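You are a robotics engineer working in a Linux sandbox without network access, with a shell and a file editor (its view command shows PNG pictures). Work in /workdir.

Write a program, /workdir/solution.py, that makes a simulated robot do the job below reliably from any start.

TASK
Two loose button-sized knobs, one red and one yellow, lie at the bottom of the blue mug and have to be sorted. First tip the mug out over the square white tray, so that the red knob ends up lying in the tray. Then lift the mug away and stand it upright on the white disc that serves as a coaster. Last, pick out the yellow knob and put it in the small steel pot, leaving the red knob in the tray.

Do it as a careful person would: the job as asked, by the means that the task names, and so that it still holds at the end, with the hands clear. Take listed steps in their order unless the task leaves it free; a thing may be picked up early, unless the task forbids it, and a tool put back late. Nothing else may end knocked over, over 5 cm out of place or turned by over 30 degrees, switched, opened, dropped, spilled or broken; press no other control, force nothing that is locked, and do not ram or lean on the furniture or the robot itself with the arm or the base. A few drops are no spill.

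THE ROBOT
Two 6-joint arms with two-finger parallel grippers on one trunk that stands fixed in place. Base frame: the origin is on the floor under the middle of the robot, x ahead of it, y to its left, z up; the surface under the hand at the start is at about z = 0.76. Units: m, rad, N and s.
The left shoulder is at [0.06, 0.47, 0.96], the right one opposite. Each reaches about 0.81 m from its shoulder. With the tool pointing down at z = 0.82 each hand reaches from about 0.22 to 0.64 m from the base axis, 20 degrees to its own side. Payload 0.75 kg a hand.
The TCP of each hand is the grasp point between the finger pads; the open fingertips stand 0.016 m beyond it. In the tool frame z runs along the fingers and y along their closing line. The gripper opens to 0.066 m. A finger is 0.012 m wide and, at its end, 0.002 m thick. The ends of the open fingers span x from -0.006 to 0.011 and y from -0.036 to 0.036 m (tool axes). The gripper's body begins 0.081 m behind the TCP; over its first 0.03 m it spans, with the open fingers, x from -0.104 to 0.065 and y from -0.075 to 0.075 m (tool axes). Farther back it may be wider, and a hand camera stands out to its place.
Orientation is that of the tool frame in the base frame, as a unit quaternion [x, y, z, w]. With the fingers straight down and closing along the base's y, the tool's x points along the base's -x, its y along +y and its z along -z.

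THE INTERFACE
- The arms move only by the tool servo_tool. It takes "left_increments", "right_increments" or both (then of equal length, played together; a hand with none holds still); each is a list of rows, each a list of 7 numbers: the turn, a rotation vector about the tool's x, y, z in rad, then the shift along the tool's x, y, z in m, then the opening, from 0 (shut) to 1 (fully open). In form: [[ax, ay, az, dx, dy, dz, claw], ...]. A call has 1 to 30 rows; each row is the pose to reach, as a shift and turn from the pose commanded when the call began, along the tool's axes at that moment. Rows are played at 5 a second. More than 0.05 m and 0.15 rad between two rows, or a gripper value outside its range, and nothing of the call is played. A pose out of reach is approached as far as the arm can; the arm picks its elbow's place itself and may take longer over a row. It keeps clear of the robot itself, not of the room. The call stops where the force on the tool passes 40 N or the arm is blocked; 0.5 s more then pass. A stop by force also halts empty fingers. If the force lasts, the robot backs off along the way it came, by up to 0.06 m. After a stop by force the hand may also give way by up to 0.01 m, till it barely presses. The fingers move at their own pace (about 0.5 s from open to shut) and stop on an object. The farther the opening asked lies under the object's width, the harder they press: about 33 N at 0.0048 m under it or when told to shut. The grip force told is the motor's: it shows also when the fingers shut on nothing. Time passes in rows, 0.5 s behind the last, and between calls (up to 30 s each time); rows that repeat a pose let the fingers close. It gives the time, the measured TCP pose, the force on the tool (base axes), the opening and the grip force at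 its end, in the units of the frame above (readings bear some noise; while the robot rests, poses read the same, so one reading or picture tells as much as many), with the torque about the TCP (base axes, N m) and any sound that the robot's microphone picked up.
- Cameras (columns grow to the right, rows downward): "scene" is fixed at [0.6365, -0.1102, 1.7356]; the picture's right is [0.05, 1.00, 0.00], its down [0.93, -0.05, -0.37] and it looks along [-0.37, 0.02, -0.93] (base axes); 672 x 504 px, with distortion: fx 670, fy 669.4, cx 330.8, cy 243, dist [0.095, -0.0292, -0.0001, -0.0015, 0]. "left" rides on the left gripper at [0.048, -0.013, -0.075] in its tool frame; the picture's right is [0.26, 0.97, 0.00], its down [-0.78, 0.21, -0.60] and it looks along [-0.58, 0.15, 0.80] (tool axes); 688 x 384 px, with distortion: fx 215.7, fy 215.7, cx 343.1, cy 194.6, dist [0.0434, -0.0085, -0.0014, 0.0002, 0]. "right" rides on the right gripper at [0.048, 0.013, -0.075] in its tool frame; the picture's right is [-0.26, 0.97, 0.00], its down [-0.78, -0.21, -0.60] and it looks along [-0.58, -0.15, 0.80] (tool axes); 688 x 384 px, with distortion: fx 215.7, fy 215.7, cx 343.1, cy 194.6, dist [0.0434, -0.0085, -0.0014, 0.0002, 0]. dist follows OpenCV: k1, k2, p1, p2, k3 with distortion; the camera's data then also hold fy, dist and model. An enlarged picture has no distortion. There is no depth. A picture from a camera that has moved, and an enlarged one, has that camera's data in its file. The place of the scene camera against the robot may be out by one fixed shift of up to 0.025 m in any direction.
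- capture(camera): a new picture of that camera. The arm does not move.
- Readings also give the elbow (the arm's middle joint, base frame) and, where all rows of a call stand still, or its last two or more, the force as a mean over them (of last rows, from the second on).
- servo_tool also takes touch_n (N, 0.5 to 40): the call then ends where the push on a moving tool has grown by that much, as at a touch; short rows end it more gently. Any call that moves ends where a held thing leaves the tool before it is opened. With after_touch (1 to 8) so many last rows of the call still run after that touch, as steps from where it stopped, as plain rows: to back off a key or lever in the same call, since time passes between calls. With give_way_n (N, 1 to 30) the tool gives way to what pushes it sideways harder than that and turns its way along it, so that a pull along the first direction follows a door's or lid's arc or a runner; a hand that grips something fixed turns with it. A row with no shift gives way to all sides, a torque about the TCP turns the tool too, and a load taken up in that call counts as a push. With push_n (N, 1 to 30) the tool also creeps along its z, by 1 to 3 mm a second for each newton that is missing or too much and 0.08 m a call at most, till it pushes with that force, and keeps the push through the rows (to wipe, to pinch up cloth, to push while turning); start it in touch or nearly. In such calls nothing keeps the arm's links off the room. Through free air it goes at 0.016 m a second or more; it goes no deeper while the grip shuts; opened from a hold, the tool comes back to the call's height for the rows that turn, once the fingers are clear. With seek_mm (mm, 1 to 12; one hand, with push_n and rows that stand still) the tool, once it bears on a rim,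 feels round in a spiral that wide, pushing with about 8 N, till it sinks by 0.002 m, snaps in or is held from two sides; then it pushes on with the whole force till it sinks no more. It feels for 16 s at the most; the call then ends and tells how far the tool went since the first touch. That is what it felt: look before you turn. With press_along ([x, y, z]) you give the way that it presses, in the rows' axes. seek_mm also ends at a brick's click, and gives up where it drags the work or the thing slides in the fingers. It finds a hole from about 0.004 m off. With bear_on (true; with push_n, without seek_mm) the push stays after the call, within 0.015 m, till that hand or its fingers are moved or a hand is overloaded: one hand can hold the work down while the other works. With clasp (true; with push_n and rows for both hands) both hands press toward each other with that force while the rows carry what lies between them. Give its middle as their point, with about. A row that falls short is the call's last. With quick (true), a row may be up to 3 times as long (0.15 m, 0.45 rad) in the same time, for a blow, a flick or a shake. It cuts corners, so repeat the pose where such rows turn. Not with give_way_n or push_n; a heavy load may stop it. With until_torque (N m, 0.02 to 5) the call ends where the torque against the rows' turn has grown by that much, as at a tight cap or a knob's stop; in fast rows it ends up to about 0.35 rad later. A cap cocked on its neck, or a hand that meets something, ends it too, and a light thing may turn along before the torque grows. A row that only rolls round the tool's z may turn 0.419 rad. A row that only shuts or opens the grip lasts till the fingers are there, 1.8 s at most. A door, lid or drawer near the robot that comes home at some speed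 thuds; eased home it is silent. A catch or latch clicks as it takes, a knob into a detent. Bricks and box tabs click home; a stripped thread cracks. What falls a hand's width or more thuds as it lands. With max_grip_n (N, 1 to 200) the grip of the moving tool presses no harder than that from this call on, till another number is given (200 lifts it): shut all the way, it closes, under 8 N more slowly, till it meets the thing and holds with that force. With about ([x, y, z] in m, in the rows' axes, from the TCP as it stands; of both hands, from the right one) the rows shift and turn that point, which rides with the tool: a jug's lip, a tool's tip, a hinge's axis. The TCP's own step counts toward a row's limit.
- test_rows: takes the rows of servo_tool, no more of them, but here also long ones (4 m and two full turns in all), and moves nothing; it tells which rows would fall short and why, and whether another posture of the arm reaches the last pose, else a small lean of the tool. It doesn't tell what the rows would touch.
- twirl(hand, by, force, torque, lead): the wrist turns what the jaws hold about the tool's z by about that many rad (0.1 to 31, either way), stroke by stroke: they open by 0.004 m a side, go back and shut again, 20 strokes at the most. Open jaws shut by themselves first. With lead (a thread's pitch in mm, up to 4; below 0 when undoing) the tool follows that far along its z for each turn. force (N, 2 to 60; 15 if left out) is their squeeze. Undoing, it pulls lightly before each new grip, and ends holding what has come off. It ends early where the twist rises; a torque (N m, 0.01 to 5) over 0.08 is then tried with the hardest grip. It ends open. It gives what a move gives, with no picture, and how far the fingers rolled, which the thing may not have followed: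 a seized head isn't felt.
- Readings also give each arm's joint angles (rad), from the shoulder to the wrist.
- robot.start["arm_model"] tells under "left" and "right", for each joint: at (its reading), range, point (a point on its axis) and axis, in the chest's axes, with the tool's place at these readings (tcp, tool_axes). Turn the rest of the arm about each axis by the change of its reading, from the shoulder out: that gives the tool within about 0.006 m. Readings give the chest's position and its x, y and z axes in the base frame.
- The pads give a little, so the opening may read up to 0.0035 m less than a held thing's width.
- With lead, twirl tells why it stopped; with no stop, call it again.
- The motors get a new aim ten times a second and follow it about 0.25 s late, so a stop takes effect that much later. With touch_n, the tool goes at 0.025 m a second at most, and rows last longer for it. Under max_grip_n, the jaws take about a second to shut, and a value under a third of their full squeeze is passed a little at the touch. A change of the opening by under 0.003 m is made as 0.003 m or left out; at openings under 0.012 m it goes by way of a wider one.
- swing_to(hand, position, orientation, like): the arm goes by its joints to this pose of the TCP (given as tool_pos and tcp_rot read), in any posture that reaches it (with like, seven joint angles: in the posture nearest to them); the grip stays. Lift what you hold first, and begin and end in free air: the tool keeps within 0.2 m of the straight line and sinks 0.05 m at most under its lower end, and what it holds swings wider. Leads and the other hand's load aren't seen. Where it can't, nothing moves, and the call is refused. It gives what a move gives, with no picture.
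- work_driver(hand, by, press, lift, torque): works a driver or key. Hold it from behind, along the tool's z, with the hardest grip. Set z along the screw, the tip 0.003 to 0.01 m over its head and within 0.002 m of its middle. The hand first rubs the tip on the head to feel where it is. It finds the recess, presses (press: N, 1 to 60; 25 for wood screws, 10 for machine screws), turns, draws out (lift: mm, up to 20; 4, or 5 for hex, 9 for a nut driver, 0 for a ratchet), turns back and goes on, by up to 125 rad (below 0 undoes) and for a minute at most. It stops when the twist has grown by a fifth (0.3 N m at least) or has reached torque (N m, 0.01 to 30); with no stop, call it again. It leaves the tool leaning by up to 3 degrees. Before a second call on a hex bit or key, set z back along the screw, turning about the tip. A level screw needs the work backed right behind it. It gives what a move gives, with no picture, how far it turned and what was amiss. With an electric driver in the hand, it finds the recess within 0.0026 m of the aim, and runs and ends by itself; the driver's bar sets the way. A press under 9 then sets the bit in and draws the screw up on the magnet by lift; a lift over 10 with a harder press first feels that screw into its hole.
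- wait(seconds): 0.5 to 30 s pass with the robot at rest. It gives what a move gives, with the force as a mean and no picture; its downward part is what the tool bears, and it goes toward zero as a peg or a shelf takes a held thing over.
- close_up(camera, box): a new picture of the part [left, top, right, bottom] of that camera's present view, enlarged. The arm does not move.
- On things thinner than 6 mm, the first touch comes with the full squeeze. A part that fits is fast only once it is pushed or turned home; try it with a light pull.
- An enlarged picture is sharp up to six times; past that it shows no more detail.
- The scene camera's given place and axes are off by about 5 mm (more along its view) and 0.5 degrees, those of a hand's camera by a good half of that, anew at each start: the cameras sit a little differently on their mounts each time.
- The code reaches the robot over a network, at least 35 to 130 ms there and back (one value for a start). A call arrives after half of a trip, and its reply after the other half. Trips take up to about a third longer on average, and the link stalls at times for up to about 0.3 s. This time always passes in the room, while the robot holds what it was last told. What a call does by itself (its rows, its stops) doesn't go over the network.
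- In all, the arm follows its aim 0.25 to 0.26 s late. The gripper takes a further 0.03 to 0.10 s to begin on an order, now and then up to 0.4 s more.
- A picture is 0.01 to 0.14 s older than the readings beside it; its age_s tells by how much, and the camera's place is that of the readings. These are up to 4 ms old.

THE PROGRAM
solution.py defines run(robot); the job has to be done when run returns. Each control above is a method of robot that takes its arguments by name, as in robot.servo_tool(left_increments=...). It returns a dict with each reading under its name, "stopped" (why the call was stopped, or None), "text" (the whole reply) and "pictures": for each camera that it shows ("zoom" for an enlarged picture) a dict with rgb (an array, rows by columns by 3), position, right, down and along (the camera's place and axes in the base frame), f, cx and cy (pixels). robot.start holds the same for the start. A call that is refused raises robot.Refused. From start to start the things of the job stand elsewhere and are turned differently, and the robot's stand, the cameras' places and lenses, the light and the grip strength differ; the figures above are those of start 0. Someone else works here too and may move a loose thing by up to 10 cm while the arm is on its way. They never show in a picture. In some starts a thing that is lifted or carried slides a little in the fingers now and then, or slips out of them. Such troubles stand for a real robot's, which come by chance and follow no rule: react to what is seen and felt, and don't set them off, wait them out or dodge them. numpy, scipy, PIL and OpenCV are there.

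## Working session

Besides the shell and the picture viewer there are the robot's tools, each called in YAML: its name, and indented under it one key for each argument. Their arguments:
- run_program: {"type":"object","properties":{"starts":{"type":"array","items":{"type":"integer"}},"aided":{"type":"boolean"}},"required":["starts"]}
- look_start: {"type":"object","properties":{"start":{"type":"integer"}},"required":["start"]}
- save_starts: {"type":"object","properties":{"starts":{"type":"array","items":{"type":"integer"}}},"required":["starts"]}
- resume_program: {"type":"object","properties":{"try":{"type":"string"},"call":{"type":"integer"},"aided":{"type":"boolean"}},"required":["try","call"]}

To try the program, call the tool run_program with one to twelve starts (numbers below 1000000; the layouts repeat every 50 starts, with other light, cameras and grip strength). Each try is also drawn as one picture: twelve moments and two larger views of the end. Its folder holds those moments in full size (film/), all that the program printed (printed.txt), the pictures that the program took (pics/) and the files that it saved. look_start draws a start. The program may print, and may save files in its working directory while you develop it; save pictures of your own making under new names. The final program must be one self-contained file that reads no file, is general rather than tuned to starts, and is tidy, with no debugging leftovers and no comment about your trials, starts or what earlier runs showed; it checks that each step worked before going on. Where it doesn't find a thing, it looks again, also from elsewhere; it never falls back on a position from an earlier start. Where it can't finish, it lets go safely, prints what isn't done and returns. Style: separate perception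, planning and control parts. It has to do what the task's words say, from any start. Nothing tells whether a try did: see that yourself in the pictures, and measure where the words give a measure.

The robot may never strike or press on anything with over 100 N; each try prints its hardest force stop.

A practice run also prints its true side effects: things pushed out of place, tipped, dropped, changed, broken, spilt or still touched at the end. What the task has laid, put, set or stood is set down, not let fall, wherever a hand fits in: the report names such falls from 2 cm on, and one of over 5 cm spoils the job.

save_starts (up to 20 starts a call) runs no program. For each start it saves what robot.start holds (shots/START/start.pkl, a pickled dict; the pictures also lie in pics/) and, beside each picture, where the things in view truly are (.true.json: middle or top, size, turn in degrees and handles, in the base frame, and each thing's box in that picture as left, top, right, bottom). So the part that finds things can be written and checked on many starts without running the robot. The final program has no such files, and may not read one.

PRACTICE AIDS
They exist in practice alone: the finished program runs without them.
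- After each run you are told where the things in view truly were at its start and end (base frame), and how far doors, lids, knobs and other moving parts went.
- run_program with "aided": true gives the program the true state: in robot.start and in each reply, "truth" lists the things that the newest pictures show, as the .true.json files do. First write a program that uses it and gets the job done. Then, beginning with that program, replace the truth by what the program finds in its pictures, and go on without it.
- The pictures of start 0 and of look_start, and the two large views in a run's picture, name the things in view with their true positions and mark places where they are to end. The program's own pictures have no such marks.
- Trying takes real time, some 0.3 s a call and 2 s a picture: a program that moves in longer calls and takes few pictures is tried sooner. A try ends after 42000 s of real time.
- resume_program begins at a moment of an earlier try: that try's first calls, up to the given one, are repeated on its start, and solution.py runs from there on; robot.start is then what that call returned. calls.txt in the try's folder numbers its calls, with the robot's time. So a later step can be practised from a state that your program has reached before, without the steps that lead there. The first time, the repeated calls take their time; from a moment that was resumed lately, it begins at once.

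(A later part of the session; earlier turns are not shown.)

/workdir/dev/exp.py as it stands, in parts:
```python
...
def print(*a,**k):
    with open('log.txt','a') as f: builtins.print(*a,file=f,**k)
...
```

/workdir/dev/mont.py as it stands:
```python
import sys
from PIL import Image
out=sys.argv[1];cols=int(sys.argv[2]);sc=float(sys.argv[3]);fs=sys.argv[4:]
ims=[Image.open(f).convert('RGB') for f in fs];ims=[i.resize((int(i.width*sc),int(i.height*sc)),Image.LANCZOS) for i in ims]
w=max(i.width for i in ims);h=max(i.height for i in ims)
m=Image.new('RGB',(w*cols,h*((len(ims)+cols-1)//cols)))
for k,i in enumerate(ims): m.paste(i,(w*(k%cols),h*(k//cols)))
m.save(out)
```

run_program:
  starts: [1049,1038,1020,1000,1011,1012,1037,1022,1036,1025]

```text
start 1049: the program ran to its end; ended at 226 s after 132 calls; force stops 0; side effects: none; picture: runs/058_start1049/film.png
truly, at the start (base frame, m): mug middle [0.48, -0.439, 0.807], turned -29.0 degrees; badge tub middle [0.375, -0.18, 0.775], turned -172.0 degrees; spare knob middle [0.454, -0.425, 0.775], turned -29.0 degrees; badge tub top [0.375, -0.18, 0.763], turned -172.0 degrees; blank disc middle [0.48, 0.02, 0.761], turned -90.0 degrees; spare knob middle [0.474, -0.435, 0.775], turned -29.0 degrees; cleaning pot middle [0.406, 0.151, 0.803], turned -137.0 degrees; cassette recorder rewind key middle [0.58, 0.005, 0.819], slid to -0.0 (shut 0.0, open 0.003); cassette recorder play key middle [0.58, 0.036, 0.819], slid to -0.0 (shut 0.0, open 0.003); cassette recorder forward key middle [0.58, -0.026, 0.819], slid to -0.0 (shut 0.0, open 0.003); cassette recorder record key middle [0.58, 0.067, 0.819], slid to -0.0 (shut 0.0, open 0.003); cassette recorder stop key middle [0.58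, -0.057, 0.819], slid to -0.0 (shut 0.0, open 0.003); cell tester test key middle [0.582, 0.142, 0.799], slid to -0.0 (shut 0.0, open 0.003); cassette recorder level knob middle [0.633, -0.051, 0.825], turned to 135.0 degrees (shut 0.0, open 270.0); cell tester lid middle [0.603, 0.19, 0.82], turned to -0.0 degrees (shut 0.0, open 100.0); cell tester middle [0.6, 0.16, 0.778], turned -90.0 degrees
truly, at the end (base frame, m): mug middle [0.49, 0.029, 0.809], turned 75.0 degrees; badge tub middle [0.375, -0.18, 0.775], turned -172.0 degrees; spare knob middle [0.425, -0.066, 0.773], turned -134.0 degrees; badge tub top [0.375, -0.18, 0.763], turned -172.0 degrees; blank disc middle [0.481, 0.018, 0.761], turned -90.0 degrees; spare knob middle [0.395, 0.158, 0.772], turned -46.0 degrees; cleaning pot middle [0.406, 0.151, 0.803], turned -137.0 degrees
truly, parts that move: cassette recorder rewind key slides from 0 (shut) to 3 (open) mm: -0 at the start, -0 to -0 on the way, -0 at the end; cassette recorder play key slides from 0 (shut) to 3 (open) mm: -0 at the start, -0 to -0 on the way, -0 at the end; cassette recorder forward key slides from 0 (shut) to 3 (open) mm: -0 at the start, -0 to -0 on the way, -0 at the end; cassette recorder record key slides from 0 (shut) to 3 (open) mm: -0 at the start, -0 to -0 on the way, -0 at the end; cassette recorder stop key slides from 0 (shut) to 3 (open) mm: -0 at the start, -0 to -0 on the way, -0 at the end; cell tester test key slides from 0 (shut) to 3 (open) mm: -0 at the start, -0 to -0 on the way, -0 at the end; cassette recorder level knob turns from 0 (shut) to 270 (open) degrees: 135 at the start, 135 to 135 on the way, 135 at the end; cell tester lid turns from 0 (shut) to 100 (open) degrees: -0 at the start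, -0 to -0 on the way, -0 at the end

start 1038: the program ran to its end; ended at 2976 s after 1718 calls; force stops 4, the hardest at 40 N; side effects: spare knob on the floor; picture: runs/058_start1038/film.png
truly, at the start (base frame, m): mug middle [0.424, -0.393, 0.807], turned 138.0 degrees; badge tub middle [0.381, -0.15, 0.775], turned -96.0 degrees; spare knob middle [0.445, -0.412, 0.775], turned 138.0 degrees; badge tub top [0.381, -0.15, 0.763], turned -96.0 degrees; blank disc middle [0.43, 0.12, 0.761], turned -90.0 degrees; spare knob middle [0.429, -0.398, 0.775], turned 138.0 degrees; cleaning pot middle [0.276, 0.12, 0.803], turned 103.0 degrees; drum machine first step key middle [0.529, -0.546, 0.808], slid to -0.0 (shut 0.0, open 0.003); mixer sixth channel fader middle [0.554, -0.335, 0.829], slid to 0.0 (shut 0.0, open 0.066); drum machine second step key middle [0.529, -0.581, 0.808], slid to -0.0 (shut 0.0, open 0.003); cell tester lid middle [0.553, 0.29, 0.82], turned to -0.0 degrees (shut 0.0, open 100.0); drum machine third step key middle [0.529, -0.617, 0.808], slid to -0.0 (shut 0.0, open 0.003); mixer main fader middle [0.62, -0.418, 0.829], slid to 0.066 (shut 0.0, open 0.066); mixer fifth channel fader middle [0.554, -0.281, 0.829], slid to 0.0 (shut 0.0, open 0.066); charging pad middle [0.59, 0.435, 0.766], turned -90.0 degrees; drum machine voice selector middle [0.607, -0.555, 0.814], turned to 0.0 degrees (shut 0.0, open 120.0)
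truly, at the end (base frame, m): mug middle [0.446, 0.098, 0.809], turned -61.0 degrees; badge tub middle [0.381, -0.15, 0.775], turned -96.0 degrees; spare knob middle [0.371, -0.047, 0.772], turned -124.0 degrees; badge tub top [0.381, -0.15, 0.763], turned -96.0 degrees; blank disc middle [0.441, 0.114, 0.761], turned -90.0 degrees; cleaning pot middle [0.276, 0.12, 0.803], turned 103.0 degrees
truly, parts that move: drum machine first step key slides from 0 (shut) to 3 (open) mm: -0 at the start, -0 to -0 on the way, -0 at the end; mixer sixth channel fader slides from 0 (shut) to 66 (open) mm: 0 at the start, 0 to 0 on the way, 0 at the end; drum machine second step key slides from 0 (shut) to 3 (open) mm: -0 at the start, -0 to -0 on the way, -0 at the end; cell tester lid turns from 0 (shut) to 100 (open) degrees: -0 at the start, -0 to -0 on the way, -0 at the end; drum machine third step key slides from 0 (shut) to 3 (open) mm: -0 at the start, -0 to -0 on the way, -0 at the end; mixer main fader slides from 0 (shut) to 66 (open) mm: 66 at the start, 66 to 66 on the way, 66 at the end; mixer fifth channel fader slides from 0 (shut) to 66 (open) mm: 0 at the start, 0 to 0 on the way, 0 at the end; drum machine voice selector turns from 0 (shut) to 120 (open) degrees: 0 at the start, 0 to 0 on the way, 0 at the end
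Trying again: the knobs don't both show in the tray.
Trying again: the two knobs can't be made out.
Trying again: the two knobs can't be made out.
Trying again: the two knobs can't be made out.
Trying again: the two knobs can't be made out.
Trying again: the two knobs can't be made out.
Trying again: the two knobs can't be made out.
Trying again: the two knobs can't be made out.
Trying again: the two knobs can't be made out.
Trying again: the two knobs can't be made out.
Trying again: the two knobs can't be made out.
Trying again: the two knobs can't be made out.
Trying again: the two knobs can't be made out.
Trying again: the two knobs can't be made out.
Stopping: the two knobs can't be made out. Not done: tip the mug out over the tray; stand the mug on the disc; put the yellow knob in the pot.

start 1020: the program ran to its end; ended at 339 s after 220 calls; force stops 0; side effects: none; picture: runs/058_start1020/film.png
truly, at the start (base frame, m): mug middle [0.473, -0.382, 0.807], turned 8.0 degrees; badge tub middle [0.426, -0.106, 0.775], turned -86.0 degrees; spare knob middle [0.444, -0.386, 0.775], turned 8.0 degrees; badge tub top [0.426, -0.106, 0.763], turned -86.0 degrees; blank disc middle [0.477, 0.142, 0.761], turned 92.0 degrees; spare knob middle [0.466, -0.383, 0.775], turned 8.0 degrees; cleaning pot middle [0.334, 0.161, 0.803], turned 152.0 degrees; mixer sixth channel fader middle [0.604, -0.285, 0.829], slid to 0.0 (shut 0.0, open 0.066); mixer fifth channel fader middle [0.604, -0.231, 0.829], slid to 0.0 (shut 0.0, open 0.066); mixer fourth channel fader middle [0.604, -0.177, 0.829], slid to 0.0 (shut 0.0, open 0.066); drum machine first step key middle [0.579, -0.496, 0.808], slid to -0.0 (shut 0.0, open 0.003); mixer third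 channel fader middle [0.604, -0.123, 0.829], slid to 0.0 (shut 0.0, open 0.066); cassette recorder stop key middle [0.58, 0.093, 0.819], slid to -0.0 (shut 0.0, open 0.003); mixer main fader middle [0.67, -0.368, 0.829], slid to 0.066 (shut 0.0, open 0.066); cassette recorder forward key middle [0.58, 0.124, 0.819], slid to -0.0 (shut 0.0, open 0.003); drum machine second step key middle [0.579, -0.532, 0.808], slid to -0.0 (shut 0.0, open 0.003)
truly, at the end (base frame, m): mug middle [0.467, 0.144, 0.809], turned 134.0 degrees; badge tub middle [0.427, -0.208, 0.775], turned -86.0 degrees; spare knob middle [0.449, -0.119, 0.772], turned -71.0 degrees; badge tub top [0.427, -0.208, 0.763], turned -86.0 degrees; blank disc middle [0.477, 0.141, 0.761], turned 92.0 degrees; spare knob middle [0.322, 0.145, 0.773], turned 161.0 degrees; cleaning pot middle [0.334, 0.161, 0.803], turned 152.0 degrees
truly, parts that move: mixer sixth channel fader slides from 0 (shut) to 66 (open) mm: 0 at the start, 0 to 0 on the way, 0 at the end; mixer fifth channel fader slides from 0 (shut) to 66 (open) mm: 0 at the start, 0 to 0 on the way, 0 at the end; mixer fourth channel fader slides from 0 (shut) to 66 (open) mm: 0 at the start, 0 to 0 on the way, 0 at the end; drum machine first step key slides from 0 (shut) to 3 (open) mm: -0 at the start, -0 to -0 on the way, -0 at the end; mixer third channel fader slides from 0 (shut) to 66 (open) mm: 0 at the start, 0 to 0 on the way, 0 at the end; cassette recorder stop key slides from 0 (shut) to 3 (open) mm: -0 at the start, -0 to -0 on the way, -0 at the end; mixer main fader slides from 0 (shut) to 66 (open) mm: 66 at the start, 66 to 66 on the way, 66 at the end; cassette recorder forward key slides from 0 (shut) to 3 (open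) mm: -0 at the start, -0 to -0 on the way, -0 at the end

start 1000: the program ran to its end; ended at 228 s after 138 calls; force stops 0; side effects: none; picture: runs/058_start1000/film.png
truly, at the start (base frame, m): mug middle [0.455, -0.344, 0.807], turned 37.0 degrees; badge tub middle [0.402, -0.071, 0.775], turned -82.0 degrees; spare knob middle [0.432, -0.362, 0.775], turned 37.0 degrees; badge tub top [0.402, -0.071, 0.763], turned -82.0 degrees; blank disc middle [0.48, 0.17, 0.761], turned -90.0 degrees; spare knob middle [0.45, -0.348, 0.775], turned 37.0 degrees; cleaning pot middle [0.357, 0.151, 0.803], turned -101.0 degrees; cassette recorder stop key middle [0.58, 0.093, 0.819], slid to -0.0 (shut 0.0, open 0.003); cassette recorder forward key middle [0.58, 0.124, 0.819], slid to -0.0 (shut 0.0, open 0.003); cassette recorder rewind key middle [0.58, 0.155, 0.819], slid to -0.0 (shut 0.0, open 0.003); mixer second channel fader middle [0.604, -0.069, 0.829], slid to 0.0 (shut 0.0, open 0.066); cassette recorder play key middle [0.58, 0.186, 0.819], slid to -0.0 (shut 0.0, open 0.003); mixer first channel fader middle [0.637, -0.015, 0.829], slid to 0.033 (shut 0.0, open 0.066); cassette recorder level knob middle [0.633, 0.099, 0.825], turned to 135.0 degrees (shut 0.0, open 270.0); mixer third channel fader middle [0.604, -0.123, 0.829], slid to 0.0 (shut 0.0, open 0.066); cassette recorder record key middle [0.58, 0.217, 0.819], slid to -0.0 (shut 0.0, open 0.003)
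truly, at the end (base frame, m): mug middle [0.476, 0.149, 0.809], turned -97.0 degrees; badge tub middle [0.402, -0.071, 0.775], turned -82.0 degrees; spare knob middle [0.338, -0.086, 0.773], turned -166.0 degrees; badge tub top [0.402, -0.071, 0.763], turned -82.0 degrees; blank disc middle [0.483, 0.169, 0.761], turned -90.0 degrees; spare knob middle [0.333, 0.166, 0.772], turned 18.0 degrees; cleaning pot middle [0.357, 0.15, 0.803], turned -102.0 degrees
truly, parts that move: cassette recorder stop key slides from 0 (shut) to 3 (open) mm: -0 at the start, -0 to -0 on the way, -0 at the end; cassette recorder forward key slides from 0 (shut) to 3 (open) mm: -0 at the start, -0 to -0 on the way, -0 at the end; cassette recorder rewind key slides from 0 (shut) to 3 (open) mm: -0 at the start, -0 to -0 on the way, -0 at the end; mixer second channel fader slides from 0 (shut) to 66 (open) mm: 0 at the start, 0 to 0 on the way, 0 at the end; cassette recorder play key slides from 0 (shut) to 3 (open) mm: -0 at the start, -0 to -0 on the way, -0 at the end; mixer first channel fader slides from 0 (shut) to 66 (open) mm: 33 at the start, 33 to 33 on the way, 33 at the end; cassette recorder level knob turns from 0 (shut) to 270 (open) degrees: 135 at the start, 135 to 135 on the way, 135 at the end; mixer third channel fader slides from 0 (shut) to 66 (open) mm: 0 at the start, 0 to 0 on the way, 0 at the end

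start 1011: the program ran to its end; ended at 222 s after 132 calls; force stops 0; side effects: none; picture: runs/058_start1011/film.png
truly, at the start (base frame, m): mug middle [0.476, -0.367, 0.807], turned 54.0 degrees; badge tub middle [0.42, -0.04, 0.775], turned -90.0 degrees; spare knob middle [0.46, -0.39, 0.775], turned 54.0 degrees; badge tub top [0.42, -0.04, 0.763], turned -90.0 degrees; blank disc middle [0.48, 0.17, 0.761], turned -90.0 degrees; spare knob middle [0.472, -0.372, 0.775], turned 54.0 degrees; cleaning pot middle [0.366, 0.314, 0.803], turned -156.0 degrees; mixer sixth channel fader middle [0.604, -0.285, 0.829], slid to 0.0 (shut 0.0, open 0.066); mixer fifth channel fader middle [0.604, -0.231, 0.829], slid to 0.0 (shut 0.0, open 0.066); cassette recorder stop key middle [0.58, 0.093, 0.819], slid to -0.0 (shut 0.0, open 0.003); cassette recorder forward key middle [0.58, 0.124, 0.819], slid to -0.0 (shut 0.0, open 0.003); mixer fourth channel fader middle [0.604, -0.177, 0.829], slid to 0.0 (shut 0.0, open 0.066); mixer second channel fader middle [0.604, -0.069, 0.829], slid to 0.0 (shut 0.0, open 0.066); mixer main fader middle [0.67, -0.368, 0.829], slid to 0.066 (shut 0.0, open 0.066); drum machine first step key middle [0.579, -0.496, 0.808], slid to -0.0 (shut 0.0, open 0.003); cassette recorder rewind key middle [0.58, 0.155, 0.819], slid to -0.0 (shut 0.0, open 0.003)
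truly, at the end (base frame, m): mug middle [0.471, 0.182, 0.809], turned 121.0 degrees; badge tub middle [0.42, -0.04, 0.775], turned -90.0 degrees; spare knob middle [0.407, -0.023, 0.773], turned -127.0 degrees; badge tub top [0.42, -0.04, 0.763], turned -90.0 degrees; blank disc middle [0.481, 0.17, 0.761], turned -90.0 degrees; spare knob middle [0.339, 0.327, 0.772], turned 4.0 degrees; cleaning pot middle [0.366, 0.313, 0.803], turned -156.0 degrees
truly, parts that move: mixer sixth channel fader slides from 0 (shut) to 66 (open) mm: 0 at the start, 0 to 0 on the way, 0 at the end; mixer fifth channel fader slides from 0 (shut) to 66 (open) mm: 0 at the start, 0 to 0 on the way, 0 at the end; cassette recorder stop key slides from 0 (shut) to 3 (open) mm: -0 at the start, -0 to -0 on the way, -0 at the end; cassette recorder forward key slides from 0 (shut) to 3 (open) mm: -0 at the start, -0 to -0 on the way, -0 at the end; mixer fourth channel fader slides from 0 (shut) to 66 (open) mm: 0 at the start, 0 to 0 on the way, 0 at the end; mixer second channel fader slides from 0 (shut) to 66 (open) mm: 0 at the start, 0 to 0 on the way, 0 at the end; mixer main fader slides from 0 (shut) to 66 (open) mm: 66 at the start, 66 to 66 on the way, 66 at the end; drum machine first step key slides from 0 (shut) to 3 (open) mm: -0 at the start, -0 to -0 on the way, -0 at the end

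start 1012: the program ran to its end; ended at 265 s after 156 calls; force stops 0; side effects: none; picture: runs/058_start1012/film.png
truly, at the start (base frame, m): mug middle [0.487, -0.237, 0.807], turned -175.0 degrees; badge tub middle [0.39, -0.047, 0.775], turned 174.0 degrees; spare knob middle [0.516, -0.234, 0.775], turned -175.0 degrees; badge tub top [0.39, -0.047, 0.763], turned 174.0 degrees; blank disc middle [0.48, 0.17, 0.761], turned -90.0 degrees; spare knob middle [0.494, -0.236, 0.775], turned -175.0 degrees; cleaning pot middle [0.334, 0.188, 0.803], turned -149.0 degrees; cassette recorder stop key middle [0.58, 0.093, 0.819], slid to -0.0 (shut 0.0, open 0.003); cassette recorder forward key middle [0.58, 0.124, 0.819], slid to -0.0 (shut 0.0, open 0.003); cassette recorder rewind key middle [0.58, 0.155, 0.819], slid to -0.0 (shut 0.0, open 0.003); cassette recorder play key middle [0.58, 0.186, 0.819], slid to -0.0 (shut 0.0, open 0.003); mixer fifth channel fader middle [0.604, -0.231, 0.829], slid to 0.0 (shut 0.0, open 0.066); mixer fourth channel fader middle [0.604, -0.177, 0.829], slid to 0.0 (shut 0.0, open 0.066); mixer sixth channel fader middle [0.604, -0.285, 0.829], slid to 0.0 (shut 0.0, open 0.066); cassette recorder record key middle [0.58, 0.217, 0.819], slid to -0.0 (shut 0.0, open 0.003); mixer third channel fader middle [0.604, -0.123, 0.829], slid to 0.0 (shut 0.0, open 0.066)
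truly, at the end (base frame, m): mug middle [0.485, 0.153, 0.809], turned -83.0 degrees; badge tub middle [0.387, -0.047, 0.775], turned 174.0 degrees; spare knob middle [0.394, -0.104, 0.773], turned -32.0 degrees; badge tub top [0.387, -0.047, 0.763], turned 174.0 degrees; blank disc middle [0.482, 0.167, 0.761], turned -90.0 degrees; spare knob middle [0.338, 0.188, 0.772], turned 161.0 degrees; cleaning pot middle [0.334, 0.188, 0.803], turned -149.0 degrees
truly, parts that move: cassette recorder stop key slides from 0 (shut) to 3 (open) mm: -0 at the start, -0 to -0 on the way, -0 at the end; cassette recorder forward key slides from 0 (shut) to 3 (open) mm: -0 at the start, -0 to -0 on the way, -0 at the end; cassette recorder rewind key slides from 0 (shut) to 3 (open) mm: -0 at the start, -0 to -0 on the way, -0 at the end; cassette recorder play key slides from 0 (shut) to 3 (open) mm: -0 at the start, -0 to -0 on the way, -0 at the end; mixer fifth channel fader slides from 0 (shut) to 66 (open) mm: 0 at the start, 0 to 0 on the way, 0 at the end; mixer fourth channel fader slides from 0 (shut) to 66 (open) mm: 0 at the start, 0 to 0 on the way, 0 at the end; mixer sixth channel fader slides from 0 (shut) to 66 (open) mm: 0 at the start, 0 to 0 on the way, 0 at the end; cassette recorder record key slides from 0 (shut) to 3 (open) mm: -0 at the start, -0 to -0 on the way, -0 at the end

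start 1037: the program ran to its end; ended at 212 s after 128 calls; force stops 0; side effects: none; picture: runs/058_start1037/film.png
truly, at the start (base frame, m): mug middle [0.419, -0.412, 0.807], turned -52.0 degrees; badge tub middle [0.4, -0.089, 0.775], turned 80.0 degrees; spare knob middle [0.401, -0.389, 0.775], turned -52.0 degrees; badge tub top [0.4, -0.089, 0.763], turned 80.0 degrees; blank disc middle [0.48, 0.12, 0.761], turned -90.0 degrees; spare knob middle [0.415, -0.407, 0.775], turned -52.0 degrees; cleaning pot middle [0.323, 0.228, 0.803], turned -178.0 degrees; cassette recorder stop key middle [0.58, 0.043, 0.819], slid to -0.0 (shut 0.0, open 0.003); cassette recorder forward key middle [0.58, 0.074, 0.819], slid to -0.0 (shut 0.0, open 0.003); mixer sixth channel fader middle [0.604, -0.335, 0.829], slid to 0.0 (shut 0.0, open 0.066); cassette recorder rewind key middle [0.58, 0.105, 0.819], slid to -0.0 (shut 0.0, open 0.003); mixer fifth channel fader middle [0.604, -0.281, 0.829], slid to 0.0 (shut 0.0, open 0.066); cassette recorder play key middle [0.58, 0.136, 0.819], slid to -0.0 (shut 0.0, open 0.003); mixer fourth channel fader middle [0.604, -0.227, 0.829], slid to 0.0 (shut 0.0, open 0.066); cassette recorder record key middle [0.58, 0.167, 0.819], slid to -0.0 (shut 0.0, open 0.003); mixer second channel fader middle [0.604, -0.119, 0.829], slid to 0.0 (shut 0.0, open 0.066)
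truly, at the end (base frame, m): mug middle [0.487, 0.138, 0.809], turned 80.0 degrees; badge tub middle [0.4, -0.089, 0.775], turned 80.0 degrees; spare knob middle [0.386, -0.129, 0.773], turned -21.0 degrees; badge tub top [0.4, -0.089, 0.763], turned 80.0 degrees; blank disc middle [0.483, 0.118, 0.761], turned -90.0 degrees; spare knob middle [0.303, 0.248, 0.773], turned 32.0 degrees; cleaning pot middle [0.323, 0.228, 0.803], turned -178.0 degrees
truly, parts that move: cassette recorder stop key slides from 0 (shut) to 3 (open) mm: -0 at the start, -0 to -0 on the way, -0 at the end; cassette recorder forward key slides from 0 (shut) to 3 (open) mm: -0 at the start, -0 to -0 on the way, -0 at the end; mixer sixth channel fader slides from 0 (shut) to 66 (open) mm: 0 at the start, 0 to 0 on the way, 0 at the end; cassette recorder rewind key slides from 0 (shut) to 3 (open) mm: -0 at the start, -0 to -0 on the way, -0 at the end; mixer fifth channel fader slides from 0 (shut) to 66 (open) mm: 0 at the start, 0 to 0 on the way, 0 at the end; cassette recorder play key slides from 0 (shut) to 3 (open) mm: -0 at the start, -0 to -0 on the way, -0 at the end; mixer fourth channel fader slides from 0 (shut) to 66 (open) mm: 0 at the start, 0 to 0 on the way, 0 at the end; cassette recorder record key slides from 0 (shut) to 3 (open) mm: -0 at the start, -0 to -0 on the way, -0 at the end

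start 1022: the program ran to its end; ended at 240 s after 162 calls; force stops 1, the hardest at 40 N; side effects: none; picture: runs/058_start1022/film.png
truly, at the start (base frame, m): mug middle [0.332, -0.344, 0.807], turned 102.0 degrees; badge tub middle [0.329, -0.114, 0.775], turned -4.0 degrees; spare knob middle [0.338, -0.372, 0.775], turned 102.0 degrees; badge tub top [0.329, -0.114, 0.763], turned -4.0 degrees; blank disc middle [0.43, 0.12, 0.761], turned -90.0 degrees; spare knob middle [0.334, -0.35, 0.775], turned 102.0 degrees; cleaning pot middle [0.278, 0.126, 0.803], turned -31.0 degrees; cassette recorder stop key middle [0.53, 0.043, 0.819], slid to -0.0 (shut 0.0, open 0.003); cassette recorder forward key middle [0.53, 0.074, 0.819], slid to -0.0 (shut 0.0, open 0.003); cassette recorder rewind key middle [0.53, 0.105, 0.819], slid to -0.0 (shut 0.0, open 0.003); cassette recorder play key middle [0.53, 0.136, 0.819], slid to -0.0 (shut 0.0, open 0.003); cassette recorder record key middle [0.53, 0.167, 0.819], slid to -0.0 (shut 0.0, open 0.003); cassette recorder level knob middle [0.583, 0.049, 0.825], turned to 135.0 degrees (shut 0.0, open 270.0); mixer second channel fader middle [0.554, -0.119, 0.829], slid to 0.0 (shut 0.0, open 0.066); mixer first channel fader middle [0.587, -0.065, 0.829], slid to 0.033 (shut 0.0, open 0.066); mixer sixth channel fader middle [0.554, -0.335, 0.829], slid to 0.0 (shut 0.0, open 0.066)
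truly, at the end (base frame, m): mug middle [0.436, 0.132, 0.809], turned 81.0 degrees; badge tub middle [0.368, -0.16, 0.775], turned -4.0 degrees; spare knob middle [0.268, -0.112, 0.773], turned -91.0 degrees; badge tub top [0.368, -0.16, 0.763], turned -4.0 degrees; blank disc middle [0.433, 0.116, 0.761], turned -90.0 degrees; spare knob middle [0.265, 0.156, 0.773], turned -145.0 degrees; cleaning pot middle [0.278, 0.126, 0.803], turned -31.0 degrees
truly, parts that move: cassette recorder stop key slides from 0 (shut) to 3 (open) mm: -0 at the start, -0 to -0 on the way, -0 at the end; cassette recorder forward key slides from 0 (shut) to 3 (open) mm: -0 at the start, -0 to -0 on the way, -0 at the end; cassette recorder rewind key slides from 0 (shut) to 3 (open) mm: -0 at the start, -0 to -0 on the way, -0 at the end; cassette recorder play key slides from 0 (shut) to 3 (open) mm: -0 at the start, -0 to -0 on the way, -0 at the end; cassette recorder record key slides from 0 (shut) to 3 (open) mm: -0 at the start, -0 to -0 on the way, -0 at the end; cassette recorder level knob turns from 0 (shut) to 270 (open) degrees: 135 at the start, 135 to 135 on the way, 135 at the end; mixer second channel fader slides from 0 (shut) to 66 (open) mm: 0 at the start, 0 to 0 on the way, 0 at the end; mixer first channel fader slides from 0 (shut) to 66 (open) mm: 33 at the start, 33 to 33 on the way, 33 at the end

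start 1036: the program ran to its end; ended at 309 s after 192 calls; force stops 1, the hardest at 40 N; side effects: none; picture: runs/058_start1036/film.png
truly, at the start (base frame, m): mug middle [0.439, -0.396, 0.807], turned -64.0 degrees; badge tub middle [0.352, -0.103, 0.775], turned -6.0 degrees; spare knob middle [0.426, -0.37, 0.775], turned -64.0 degrees; badge tub top [0.352, -0.103, 0.763], turned -6.0 degrees; blank disc middle [0.419, 0.256, 0.761], turned 84.0 degrees; spare knob middle [0.436, -0.39, 0.775], turned -64.0 degrees; cleaning pot middle [0.297, 0.114, 0.803], turned 165.0 degrees; cassette recorder stop key middle [0.53, 0.043, 0.819], slid to -0.0 (shut 0.0, open 0.003); mixer fifth channel fader middle [0.554, -0.281, 0.829], slid to 0.0 (shut 0.0, open 0.066); mixer sixth channel fader middle [0.554, -0.335, 0.829], slid to 0.0 (shut 0.0, open 0.066); cassette recorder forward key middle [0.53, 0.074, 0.819], slid to -0.0 (shut 0.0, open 0.003); mixer fourth channel fader middle [0.554, -0.227, 0.829], slid to 0.0 (shut 0.0, open 0.066); cassette recorder rewind key middle [0.53, 0.105, 0.819], slid to -0.0 (shut 0.0, open 0.003); cassette recorder play key middle [0.53, 0.136, 0.819], slid to -0.0 (shut 0.0, open 0.003); mixer third channel fader middle [0.554, -0.173, 0.829], slid to 0.0 (shut 0.0, open 0.066); cassette recorder record key middle [0.53, 0.167, 0.819], slid to -0.0 (shut 0.0, open 0.003)
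truly, at the end (base frame, m): mug middle [0.409, 0.263, 0.809], turned 141.0 degrees; badge tub middle [0.352, -0.103, 0.775], turned -6.0 degrees; spare knob middle [0.34, -0.034, 0.773], turned -79.0 degrees; badge tub top [0.352, -0.103, 0.763], turned -6.0 degrees; blank disc middle [0.42, 0.255, 0.761], turned 84.0 degrees; spare knob middle [0.284, 0.145, 0.773], turned 31.0 degrees; cleaning pot middle [0.297, 0.114, 0.803], turned 165.0 degrees
truly, parts that move: cassette recorder stop key slides from 0 (shut) to 3 (open) mm: -0 at the start, -0 to -0 on the way, -0 at the end; mixer fifth channel fader slides from 0 (shut) to 66 (open) mm: 0 at the start, 0 to 0 on the way, 0 at the end; mixer sixth channel fader slides from 0 (shut) to 66 (open) mm: 0 at the start, 0 to 0 on the way, 0 at the end; cassette recorder forward key slides from 0 (shut) to 3 (open) mm: -0 at the start, -0 to -0 on the way, -0 at the end; mixer fourth channel fader slides from 0 (shut) to 66 (open) mm: 0 at the start, 0 to 0 on the way, 0 at the end; cassette recorder rewind key slides from 0 (shut) to 3 (open) mm: -0 at the start, -0 to -0 on the way, -0 at the end; cassette recorder play key slides from 0 (shut) to 3 (open) mm: -0 at the start, -0 to -0 on the way, -0 at the end; mixer third channel fader slides from 0 (shut) to 66 (open) mm: 0 at the start, 0 to 0 on the way, 0 at the end
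Trying again: the knob is not where it was.

start 1025: the program ran to its end; ended at 226 s after 136 calls; force stops 0; side effects: none; picture: runs/058_start1025/film.png
truly, at the start (base frame, m): mug middle [0.424, -0.3, 0.807], turned 104.0 degrees; badge tub middle [0.32, -0.051, 0.775], turned -4.0 degrees; spare knob middle [0.431, -0.328, 0.775], turned 104.0 degrees; badge tub top [0.32, -0.051, 0.763], turned -4.0 degrees; blank disc middle [0.422, 0.165, 0.761], turned -93.0 degrees; spare knob middle [0.425, -0.306, 0.775], turned 104.0 degrees; cleaning pot middle [0.278, 0.312, 0.803], turned -47.0 degrees; cassette recorder stop key middle [0.53, 0.093, 0.819], slid to -0.0 (shut 0.0, open 0.003); cassette recorder forward key middle [0.53, 0.124, 0.819], slid to -0.0 (shut 0.0, open 0.003); cassette recorder rewind key middle [0.53, 0.155, 0.819], slid to -0.0 (shut 0.0, open 0.003); cassette recorder play key middle [0.53, 0.186, 0.819], slid to -0.0 (shut 0.0, open 0.003); cassette recorder record key middle [0.53, 0.217, 0.819], slid to -0.0 (shut 0.0, open 0.003); mixer second channel fader middle [0.554, -0.069, 0.829], slid to 0.0 (shut 0.0, open 0.066); cassette recorder level knob middle [0.583, 0.099, 0.825], turned to 135.0 degrees (shut 0.0, open 270.0); mixer fourth channel fader middle [0.554, -0.177, 0.829], slid to 0.0 (shut 0.0, open 0.066); mixer fifth channel fader middle [0.554, -0.231, 0.829], slid to 0.0 (shut 0.0, open 0.066)
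truly, at the end (base frame, m): mug middle [0.419, 0.177, 0.809], turned 119.0 degrees; badge tub middle [0.32, -0.051, 0.775], turned -4.0 degrees; spare knob middle [0.358, -0.045, 0.773], turned -116.0 degrees; badge tub top [0.32, -0.051, 0.763], turned -4.0 degrees; blank disc middle [0.423, 0.163, 0.761], turned -94.0 degrees; spare knob middle [0.259, 0.325, 0.773], turned -154.0 degrees; cleaning pot middle [0.278, 0.312, 0.803], turned -47.0 degrees
truly, parts that move: cassette recorder stop key slides from 0 (shut) to 3 (open) mm: -0 at the start, -0 to -0 on the way, -0 at the end; cassette recorder forward key slides from 0 (shut) to 3 (open) mm: -0 at the start, -0 to -0 on the way, -0 at the end; cassette recorder rewind key slides from 0 (shut) to 3 (open) mm: -0 at the start, -0 to -0 on the way, -0 at the end; cassette recorder play key slides from 0 (shut) to 3 (open) mm: -0 at the start, -0 to -0 on the way, -0 at the end; cassette recorder record key slides from 0 (shut) to 3 (open) mm: -0 at the start, -0 to -0 on the way, -0 at the end; mixer second channel fader slides from 0 (shut) to 66 (open) mm: 0 at the start, 0 to 0 on the way, 0 at the end; cassette recorder level knob turns from 0 (shut) to 270 (open) degrees: 135 at the start, 135 to 135 on the way, 135 at the end; mixer fourth channel fader slides from 0 (shut) to 66 (open) mm: 0 at the start, 0 to 0 on the way, 0 at the end
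```

```bash
cd /workdir; sed -n '55,100p' runs/058_start1038/calls.txt | tr '\n' ';'; ls runs/058_start1038/pics | grep png | sed -n '25,70p' | tr '\n' ' '; ls runs/058_start1038/film runs/058_start1038
```

```text
55 99.4 s servo_tool;56 99.5 s capture;57 99.8 s capture;58 106.5 s servo_tool;59 106.6 s capture;60 106.8 s capture;61 112.8 s servo_tool;62 118.2 s servo_tool;63 120.7 s servo_tool;64 122.3 s wait;65 128.9 s servo_tool;66 131.5 s servo_tool;67 131.6 s capture;68 131.8 s capture;69 138.1 s servo_tool;70 138.2 s capture;71 138.5 s close_up;72 138.7 s capture;73 138.9 s close_up;74 142.9 s servo_tool;75 143.0 s capture;76 143.3 s close_up;77 147.2 s servo_tool;78 147.3 s capture;79 147.6 s capture;80 154.6 s servo_tool;81 154.7 s capture;82 154.9 s capture;83 160.8 s servo_tool;84 161.9 s servo_tool;85 162.9 s servo_tool;86 163.9 s servo_tool;87 169.1 s servo_tool;88 171.6 s servo_tool;89 178.2 s servo_tool;90 179.8 s servo_tool;91 181.5 s wait;92 188.3 s servo_tool;93 190.7 s servo_tool;94 190.8 s capture;95 191.1 s capture;96 197.7 s servo_tool;97 197.8 s capture;98 198.1 s capture;99 199.1 s servo_tool;100 200.2 s servo_tool;069_left.png 072_scene.png 073_left.png 083_scene.png 084_left.png 086_right.png 087_zoom.png 088_scene.png 089_zoom.png 091_right.png 092_zoom.png 095_scene.png 096_left.png 098_scene.png 099_left.png 1001_left.png 1003_left.png 1004_zoom.png 1007_right.png 1008_zoom.png 1011_left.png 1012_zoom.png 1016_right.png 1017_zoom.png 1020_left.png 1021_zoom.png 1024_right.png 1025_zoom.png 1027_right.png 1028_zoom.png 1031_left.png 1032_zoom.png 1034_left.png 1035_zoom.png 1038_right.png 1039_zoom.png 1041_right.png 1042_zoom.png 1045_left.png 1046_zoom.png 1048_left.png 1049_zoom.png 1052_left.png 1054_left.png 1057_left.png 1059_left.png runs/058_start1038:
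calls.txt
film
film.png
pics
printed.txt
solution.py

runs/058_start1038/film:
00_0s.png
01_370s.png
02_644s.png
03_1119s.png
04_1557s.png
05_1805s.png
06_1961s.png
07_2234s.png
08_2572s.png
09_2668s.png
10_2822s.png
11_2976s.png
```

```bash
cd /workdir/runs/058_start1038/pics && python3 /workdir/dev/mont.py /tmp/m.png 2 0.95 072_scene.png 073_left.png 083_scene.png 089_zoom.png; head -c 600 083_scene.json
```

```text
{"position": [0.5248, -0.2921, 1.8344], "right": [0.68, 0.7332, 0.0], "down": [0.6908, -0.6407, -0.335], "along": [-0.2456, 0.2278, -0.9422], "f": 433.3, "cx": 330.8, "cy": 243.0, "fy": 433.0, "dist": [0.095, -0.0292, -0.0001, -0.0015, 0], "model": "radial", "age_s": 0.074}
```

View /tmp/m.png

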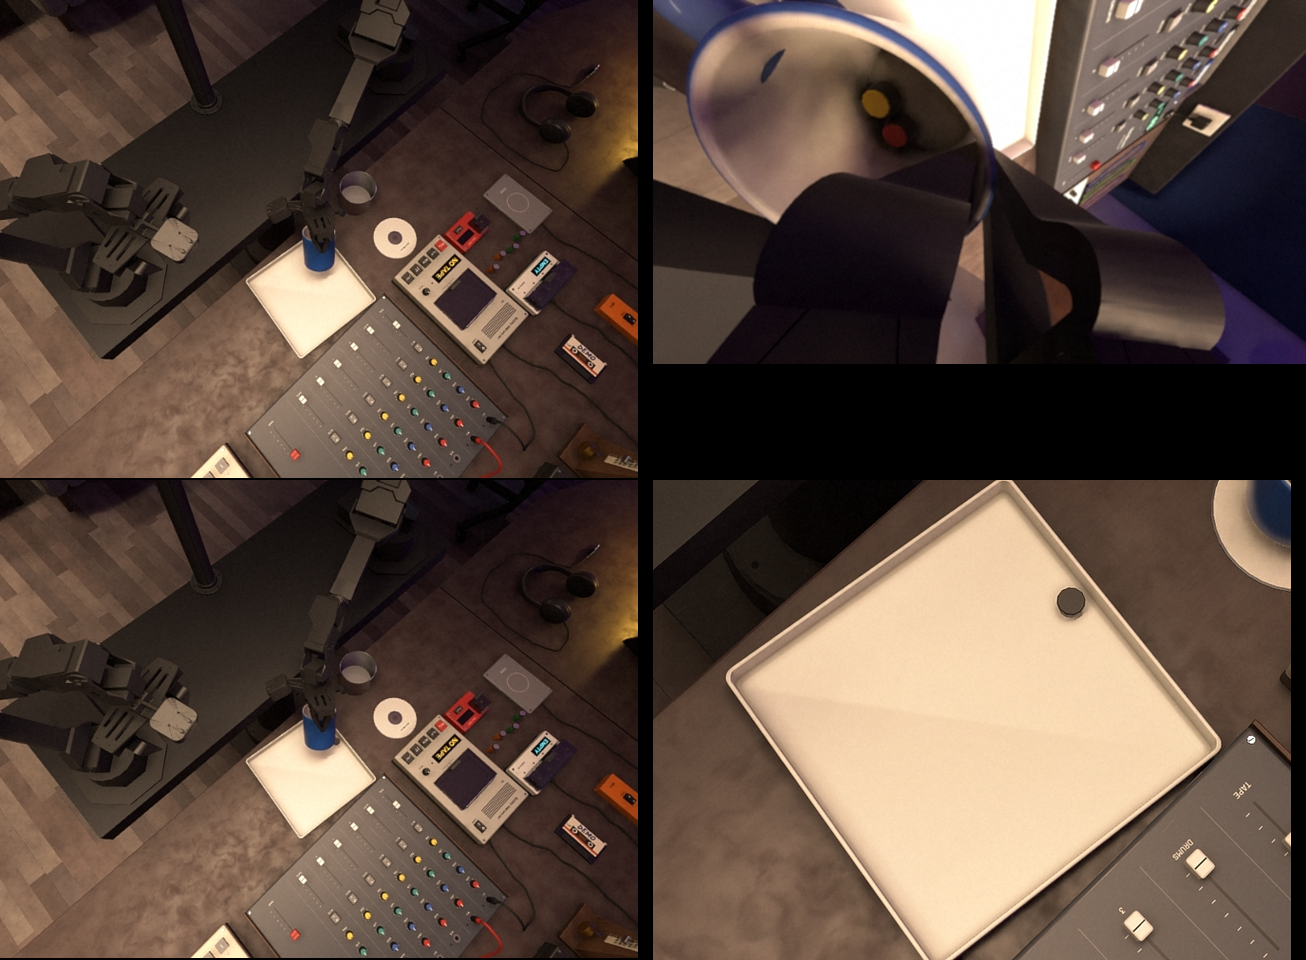

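```bash
cd /workdir/runs/058_start1038/pics && python3 /workdir/dev/mont.py /tmp/m.png 2 0.8 084_left.png 099_left.png; cd /workdir; cat > solution.py <<'E'
import sys; sys.path.insert(0,'/workdir/dev')
from whole import *
np.set_printoptions(precision=3,suppress=True)
def run(robot):
    s=robot.start;R=Rotation.from_quat(s['left_tcp_rot']).as_matrix()
    print(s['text'][-150:]);print('tool',s['left_tool_pos'],'z',R[:,2])
    for cam in('scene','left','right'):
        r=robot.capture(camera=cam);T=r['truth']
        print(cam,[(t['name'][:4],np.round(t['centre'],3).tolist(),t['tilt'],t['yaw'],t.get('foot_top_z'),t.get('handles')) for t in T if t['name'] in('mug','spare knob')])
E
```

```text
(no output)
```

View /tmp/m.png

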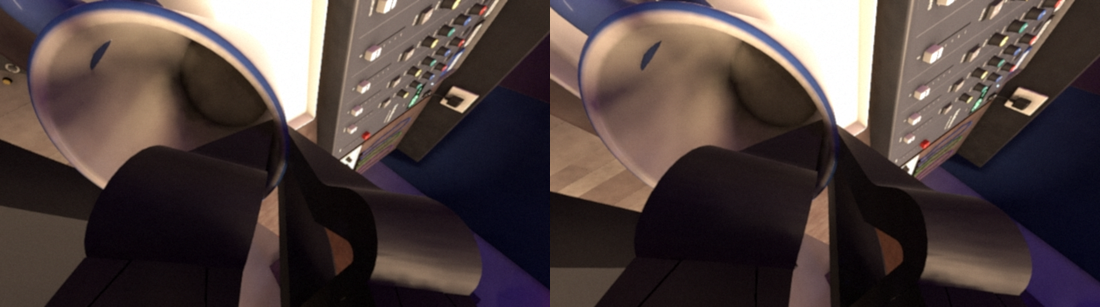

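resume_program:
  try: "058_start1038"
  call: 62
  aided: true

```text
start 1038: the program ran to its end; ended at 119 s after 3 calls; force stops 0; side effects: tea mug tipped; tea mug is still touched; spare knob does not stay where it was left; tea mug does not stay where it was left; picture: runs/059_start1038/film.png
truly, at the start (base frame, m): mug middle [0.424, -0.393, 0.807], turned 138.0 degrees; badge tub middle [0.381, -0.15, 0.775], turned -96.0 degrees; spare knob middle [0.445, -0.412, 0.775], turned 138.0 degrees; badge tub top [0.381, -0.15, 0.763], turned -96.0 degrees; blank disc middle [0.43, 0.12, 0.761], turned -90.0 degrees; spare knob middle [0.429, -0.398, 0.775], turned 138.0 degrees; cleaning pot middle [0.276, 0.12, 0.803], turned 103.0 degrees; drum machine first step key middle [0.529, -0.546, 0.808], slid to -0.0 (shut 0.0, open 0.003); mixer sixth channel fader middle [0.554, -0.335, 0.829], slid to 0.0 (shut 0.0, open 0.066); drum machine second step key middle [0.529, -0.581, 0.808], slid to -0.0 (shut 0.0, open 0.003); cell tester lid middle [0.553, 0.29, 0.82], turned to -0.0 degrees (shut 0.0, open 100.0); drum machine third step key middle [0.529, -0.617, 0.808], slid to -0.0 (shut 0.0, open 0.003); mixer main fader middle [0.62, -0.418, 0.829], slid to 0.066 (shut 0.0, open 0.066); mixer fifth channel fader middle [0.554, -0.281, 0.829], slid to 0.0 (shut 0.0, open 0.066); charging pad middle [0.59, 0.435, 0.766], turned -90.0 degrees; drum machine voice selector middle [0.607, -0.555, 0.814], turned to 0.0 degrees (shut 0.0, open 120.0)
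truly, at the end (base frame, m): mug middle [0.437, -0.148, 0.853], turned 24.0 degrees; badge tub middle [0.381, -0.15, 0.775], turned -96.0 degrees; spare knob middle [0.448, -0.182, 0.855], turned -33.0 degrees; badge tub top [0.381, -0.15, 0.763], turned -96.0 degrees; blank disc middle [0.43, 0.12, 0.761], turned -90.0 degrees; spare knob middle [0.46, -0.169, 0.855], turned -78.0 degrees; cleaning pot middle [0.276, 0.12, 0.803], turned 103.0 degrees; mixer second channel fader middle [0.554, -0.119, 0.829], slid to 0.0 (shut 0.0, open 0.066); mixer third channel fader middle [0.554, -0.173, 0.829], slid to 0.0 (shut 0.0, open 0.066); mixer fourth channel fader middle [0.554, -0.227, 0.829], slid to 0.0 (shut 0.0, open 0.066); mixer first channel fader middle [0.587, -0.065, 0.829], slid to 0.033 (shut 0.0, open 0.066); cassette recorder stop key middle [0.53, 0.043, 0.819], slid to -0.0 (shut 0.0, open 0.003); mixer fifth channel fader middle [0.554, -0.281, 0.829], slid to 0.0 (shut 0.0, open 0.066); cassette recorder forward key middle [0.53, 0.074, 0.819], slid to -0.0 (shut 0.0, open 0.003); cassette recorder level knob middle [0.583, 0.049, 0.825], turned to 135.0 degrees (shut 0.0, open 270.0); mixer second channel mute switch middle [0.657, -0.119, 0.827], turned to -7.0 degrees (shut -7.0, open 7.0)
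truly, parts that move: drum machine first step key slides from 0 (shut) to 3 (open) mm: -0 at the start, -0 to -0 on the way, -0 at the end; mixer sixth channel fader slides from 0 (shut) to 66 (open) mm: 0 at the start, 0 to 0 on the way, 0 at the end; drum machine second step key slides from 0 (shut) to 3 (open) mm: -0 at the start, -0 to -0 on the way, -0 at the end; cell tester lid turns from 0 (shut) to 100 (open) degrees: -0 at the start, -0 to -0 on the way, -0 at the end; drum machine third step key slides from 0 (shut) to 3 (open) mm: -0 at the start, -0 to -0 on the way, -0 at the end; mixer main fader slides from 0 (shut) to 66 (open) mm: 66 at the start, 66 to 66 on the way, 66 at the end; mixer fifth channel fader slides from 0 (shut) to 66 (open) mm: 0 at the start, 0 to 0 on the way, 0 at the end; drum machine voice selector turns from 0 (shut) to 120 (open) degrees: 0 at the start, 0 to 0 on the way, 0 at the end
 a turn about the tool's z of: [4.189, -1.745]
chest position: [-0.0001, -0.0, 0.9599]
chest axes: [[1.0, 0.0, 0.0], [0.0, 1.0, 0.0], [0.0, 0.0, 1.0]]
tool [0.3975, -0.1274, 0.9028] z [ 0.705 -0.612  0.358]
scene [('mug', [0.437, -0.148, 0.854], 108, 24.0, [0.773, 0.935], [[0.461, -0.13, 0.808]]), ('spar', [0.448, -0.182, 0.855], 122, -33.0, [0.841, 0.869], None), ('spar', [0.46, -0.169, 0.856], 118, -78.0, [0.84, 0.871], None)]
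left [('mug', [0.437, -0.148, 0.854], 108, 24.0, [0.773, 0.934], [[0.461, -0.13, 0.808]]), ('spar', [0.448, -0.182, 0.855], 122, -33.0, [0.841, 0.869], None), ('spar', [0.46, -0.169, 0.855], 118, -78.0, [0.84, 0.871], None)]
right [('mug', [0.437, -0.148, 0.853], 108, 24.0, [0.772, 0.934], [[0.461, -0.13, 0.808]]), ('spar', [0.448, -0.182, 0.855], 122, -33.0, [0.841, 0.869], None), ('spar', [0.46, -0.169, 0.855], 118, -78.0, [0.84, 0.871], None)]
```

```bash
cd /workdir; cat > solution.py <<'E'
import sys; sys.path.insert(0,'/workdir/dev')
from whole import *
np.set_printoptions(precision=3,suppress=True)
def run(robot):
    s=robot.start;R=Rotation.from_quat(s['left_tcp_rot']).as_matrix()
    print([l for l in s['text'].split('\n') if 'heard' in l]);print('tool',s['left_tool_pos'],'z',R[:,2])
    for cam in('scene',)*6:
        r=robot.capture(camera=cam);T=r['truth']
        print(r.get('time'),[(t['name'][:4],np.round(t['centre'],3).tolist(),t['tilt'],t['yaw'],t.get('foot_top_z')) for t in T if t['name'] in('mug','spare knob')])
E
```

```text
(no output)
```

resume_program:
  try: "058_start1038"
  call: 63
  aided: true

```text
start 1038: the program ran to its end; ended at 121 s after 6 calls; force stops 0; side effects: tea mug tipped; spare knob on the floor; tea mug is still touched; picture: runs/060_start1038/film.png
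truly, at the start (base frame, m): mug middle [0.424, -0.393, 0.807], turned 138.0 degrees; badge tub middle [0.381, -0.15, 0.775], turned -96.0 degrees; spare knob middle [0.445, -0.412, 0.775], turned 138.0 degrees; badge tub top [0.381, -0.15, 0.763], turned -96.0 degrees; blank disc middle [0.43, 0.12, 0.761], turned -90.0 degrees; spare knob middle [0.429, -0.398, 0.775], turned 138.0 degrees; cleaning pot middle [0.276, 0.12, 0.803], turned 103.0 degrees; drum machine first step key middle [0.529, -0.546, 0.808], slid to -0.0 (shut 0.0, open 0.003); mixer sixth channel fader middle [0.554, -0.335, 0.829], slid to 0.0 (shut 0.0, open 0.066); drum machine second step key middle [0.529, -0.581, 0.808], slid to -0.0 (shut 0.0, open 0.003); cell tester lid middle [0.553, 0.29, 0.82], turned to -0.0 degrees (shut 0.0, open 100.0); drum machine third step key middle [0.529, -0.617, 0.808], slid to -0.0 (shut 0.0, open 0.003); mixer main fader middle [0.62, -0.418, 0.829], slid to 0.066 (shut 0.0, open 0.066); mixer fifth channel fader middle [0.554, -0.281, 0.829], slid to 0.0 (shut 0.0, open 0.066); charging pad middle [0.59, 0.435, 0.766], turned -90.0 degrees; drum machine voice selector middle [0.607, -0.555, 0.814], turned to 0.0 degrees (shut 0.0, open 120.0)
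truly, at the end (base frame, m): mug middle [0.431, -0.145, 0.894], turned 15.0 degrees; badge tub middle [0.381, -0.15, 0.775], turned -96.0 degrees; spare knob middle [0.371, -0.047, 0.772], turned -124.0 degrees; badge tub top [0.381, -0.15, 0.763], turned -96.0 degrees; blank disc middle [0.43, 0.12, 0.761], turned -90.0 degrees; spare knob middle [-0.179, -0.212, 0.008], turned -16.0 degrees; cleaning pot middle [0.276, 0.12, 0.803], turned 103.0 degrees; mixer second channel fader middle [0.554, -0.119, 0.829], slid to 0.0 (shut 0.0, open 0.066); mixer third channel fader middle [0.554, -0.173, 0.829], slid to 0.0 (shut 0.0, open 0.066); mixer fourth channel fader middle [0.554, -0.227, 0.829], slid to 0.0 (shut 0.0, open 0.066); mixer first channel fader middle [0.587, -0.065, 0.829], slid to 0.033 (shut 0.0, open 0.066); cassette recorder stop key middle [0.53, 0.043, 0.819], slid to -0.0 (shut 0.0, open 0.003); mixer fifth channel fader middle [0.554, -0.281, 0.829], slid to 0.0 (shut 0.0, open 0.066); cassette recorder forward key middle [0.53, 0.074, 0.819], slid to -0.0 (shut 0.0, open 0.003); cassette recorder level knob middle [0.583, 0.049, 0.825], turned to 135.0 degrees (shut 0.0, open 270.0); mixer second channel mute switch middle [0.657, -0.119, 0.827], turned to -7.0 degrees (shut -7.0, open 7.0)
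truly, parts that move: drum machine first step key slides from 0 (shut) to 3 (open) mm: -0 at the start, -0 to -0 on the way, -0 at the end; mixer sixth channel fader slides from 0 (shut) to 66 (open) mm: 0 at the start, 0 to 0 on the way, 0 at the end; drum machine second step key slides from 0 (shut) to 3 (open) mm: -0 at the start, -0 to -0 on the way, -0 at the end; cell tester lid turns from 0 (shut) to 100 (open) degrees: -0 at the start, -0 to -0 on the way, -0 at the end; drum machine third step key slides from 0 (shut) to 3 (open) mm: -0 at the start, -0 to -0 on the way, -0 at the end; mixer main fader slides from 0 (shut) to 66 (open) mm: 66 at the start, 66 to 66 on the way, 66 at the end; mixer fifth channel fader slides from 0 (shut) to 66 (open) mm: 0 at the start, 0 to 0 on the way, 0 at the end; drum machine voice selector turns from 0 (shut) to 120 (open) degrees: 0 at the start, 0 to 0 on the way, 0 at the end
['heard: thud, thud']
tool [0.3862, -0.1206, 0.935] z [ 0.65  -0.577  0.495]
None [('mug', [0.431, -0.145, 0.894], 116, 15.0, [0.81, 0.978]), ('spar', [0.371, -0.047, 0.772], 180, -124.0, [0.764, 0.78]), ('spar', [-0.179, -0.212, 0.008], 0, -16.0, [0.0, 0.016])]
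None [('mug', [0.431, -0.145, 0.894], 116, 15.0, [0.81, 0.978]), ('spar', [0.371, -0.047, 0.772], 180, -124.0, [0.764, 0.78]), ('spar', [-0.179, -0.212, 0.008], 0, -16.0, [0.0, 0.016])]
None [('mug', [0.431, -0.145, 0.894], 116, 15.0, [0.81, 0.978]), ('spar', [0.371, -0.047, 0.772], 180, -124.0, [0.764, 0.78]), ('spar', [-0.179, -0.212, 0.008], 0, -16.0, [0.0, 0.016])]
None [('mug', [0.431, -0.145, 0.894], 116, 15.0, [0.81, 0.978]), ('spar', [0.371, -0.047, 0.772], 180, -124.0, [0.764, 0.78]), ('spar', [-0.179, -0.212, 0.008], 0, -16.0, [0.0, 0.016])]
None [('mug', [0.431, -0.145, 0.894], 116, 15.0, [0.81, 0.978]), ('spar', [0.371, -0.047, 0.772], 180, -124.0, [0.764, 0.78]), ('spar', [-0.179, -0.212, 0.008], 0, -16.0, [0.0, 0.016])]
None [('mug', [0.431, -0.145, 0.894], 116, 15.0, [0.811, 0.978]), ('spar', [0.371, -0.047, 0.772], 180, -124.0, [0.764, 0.78]), ('spar', [-0.179, -0.212, 0.008], 0, -16.0, [0.0, 0.016])]
```

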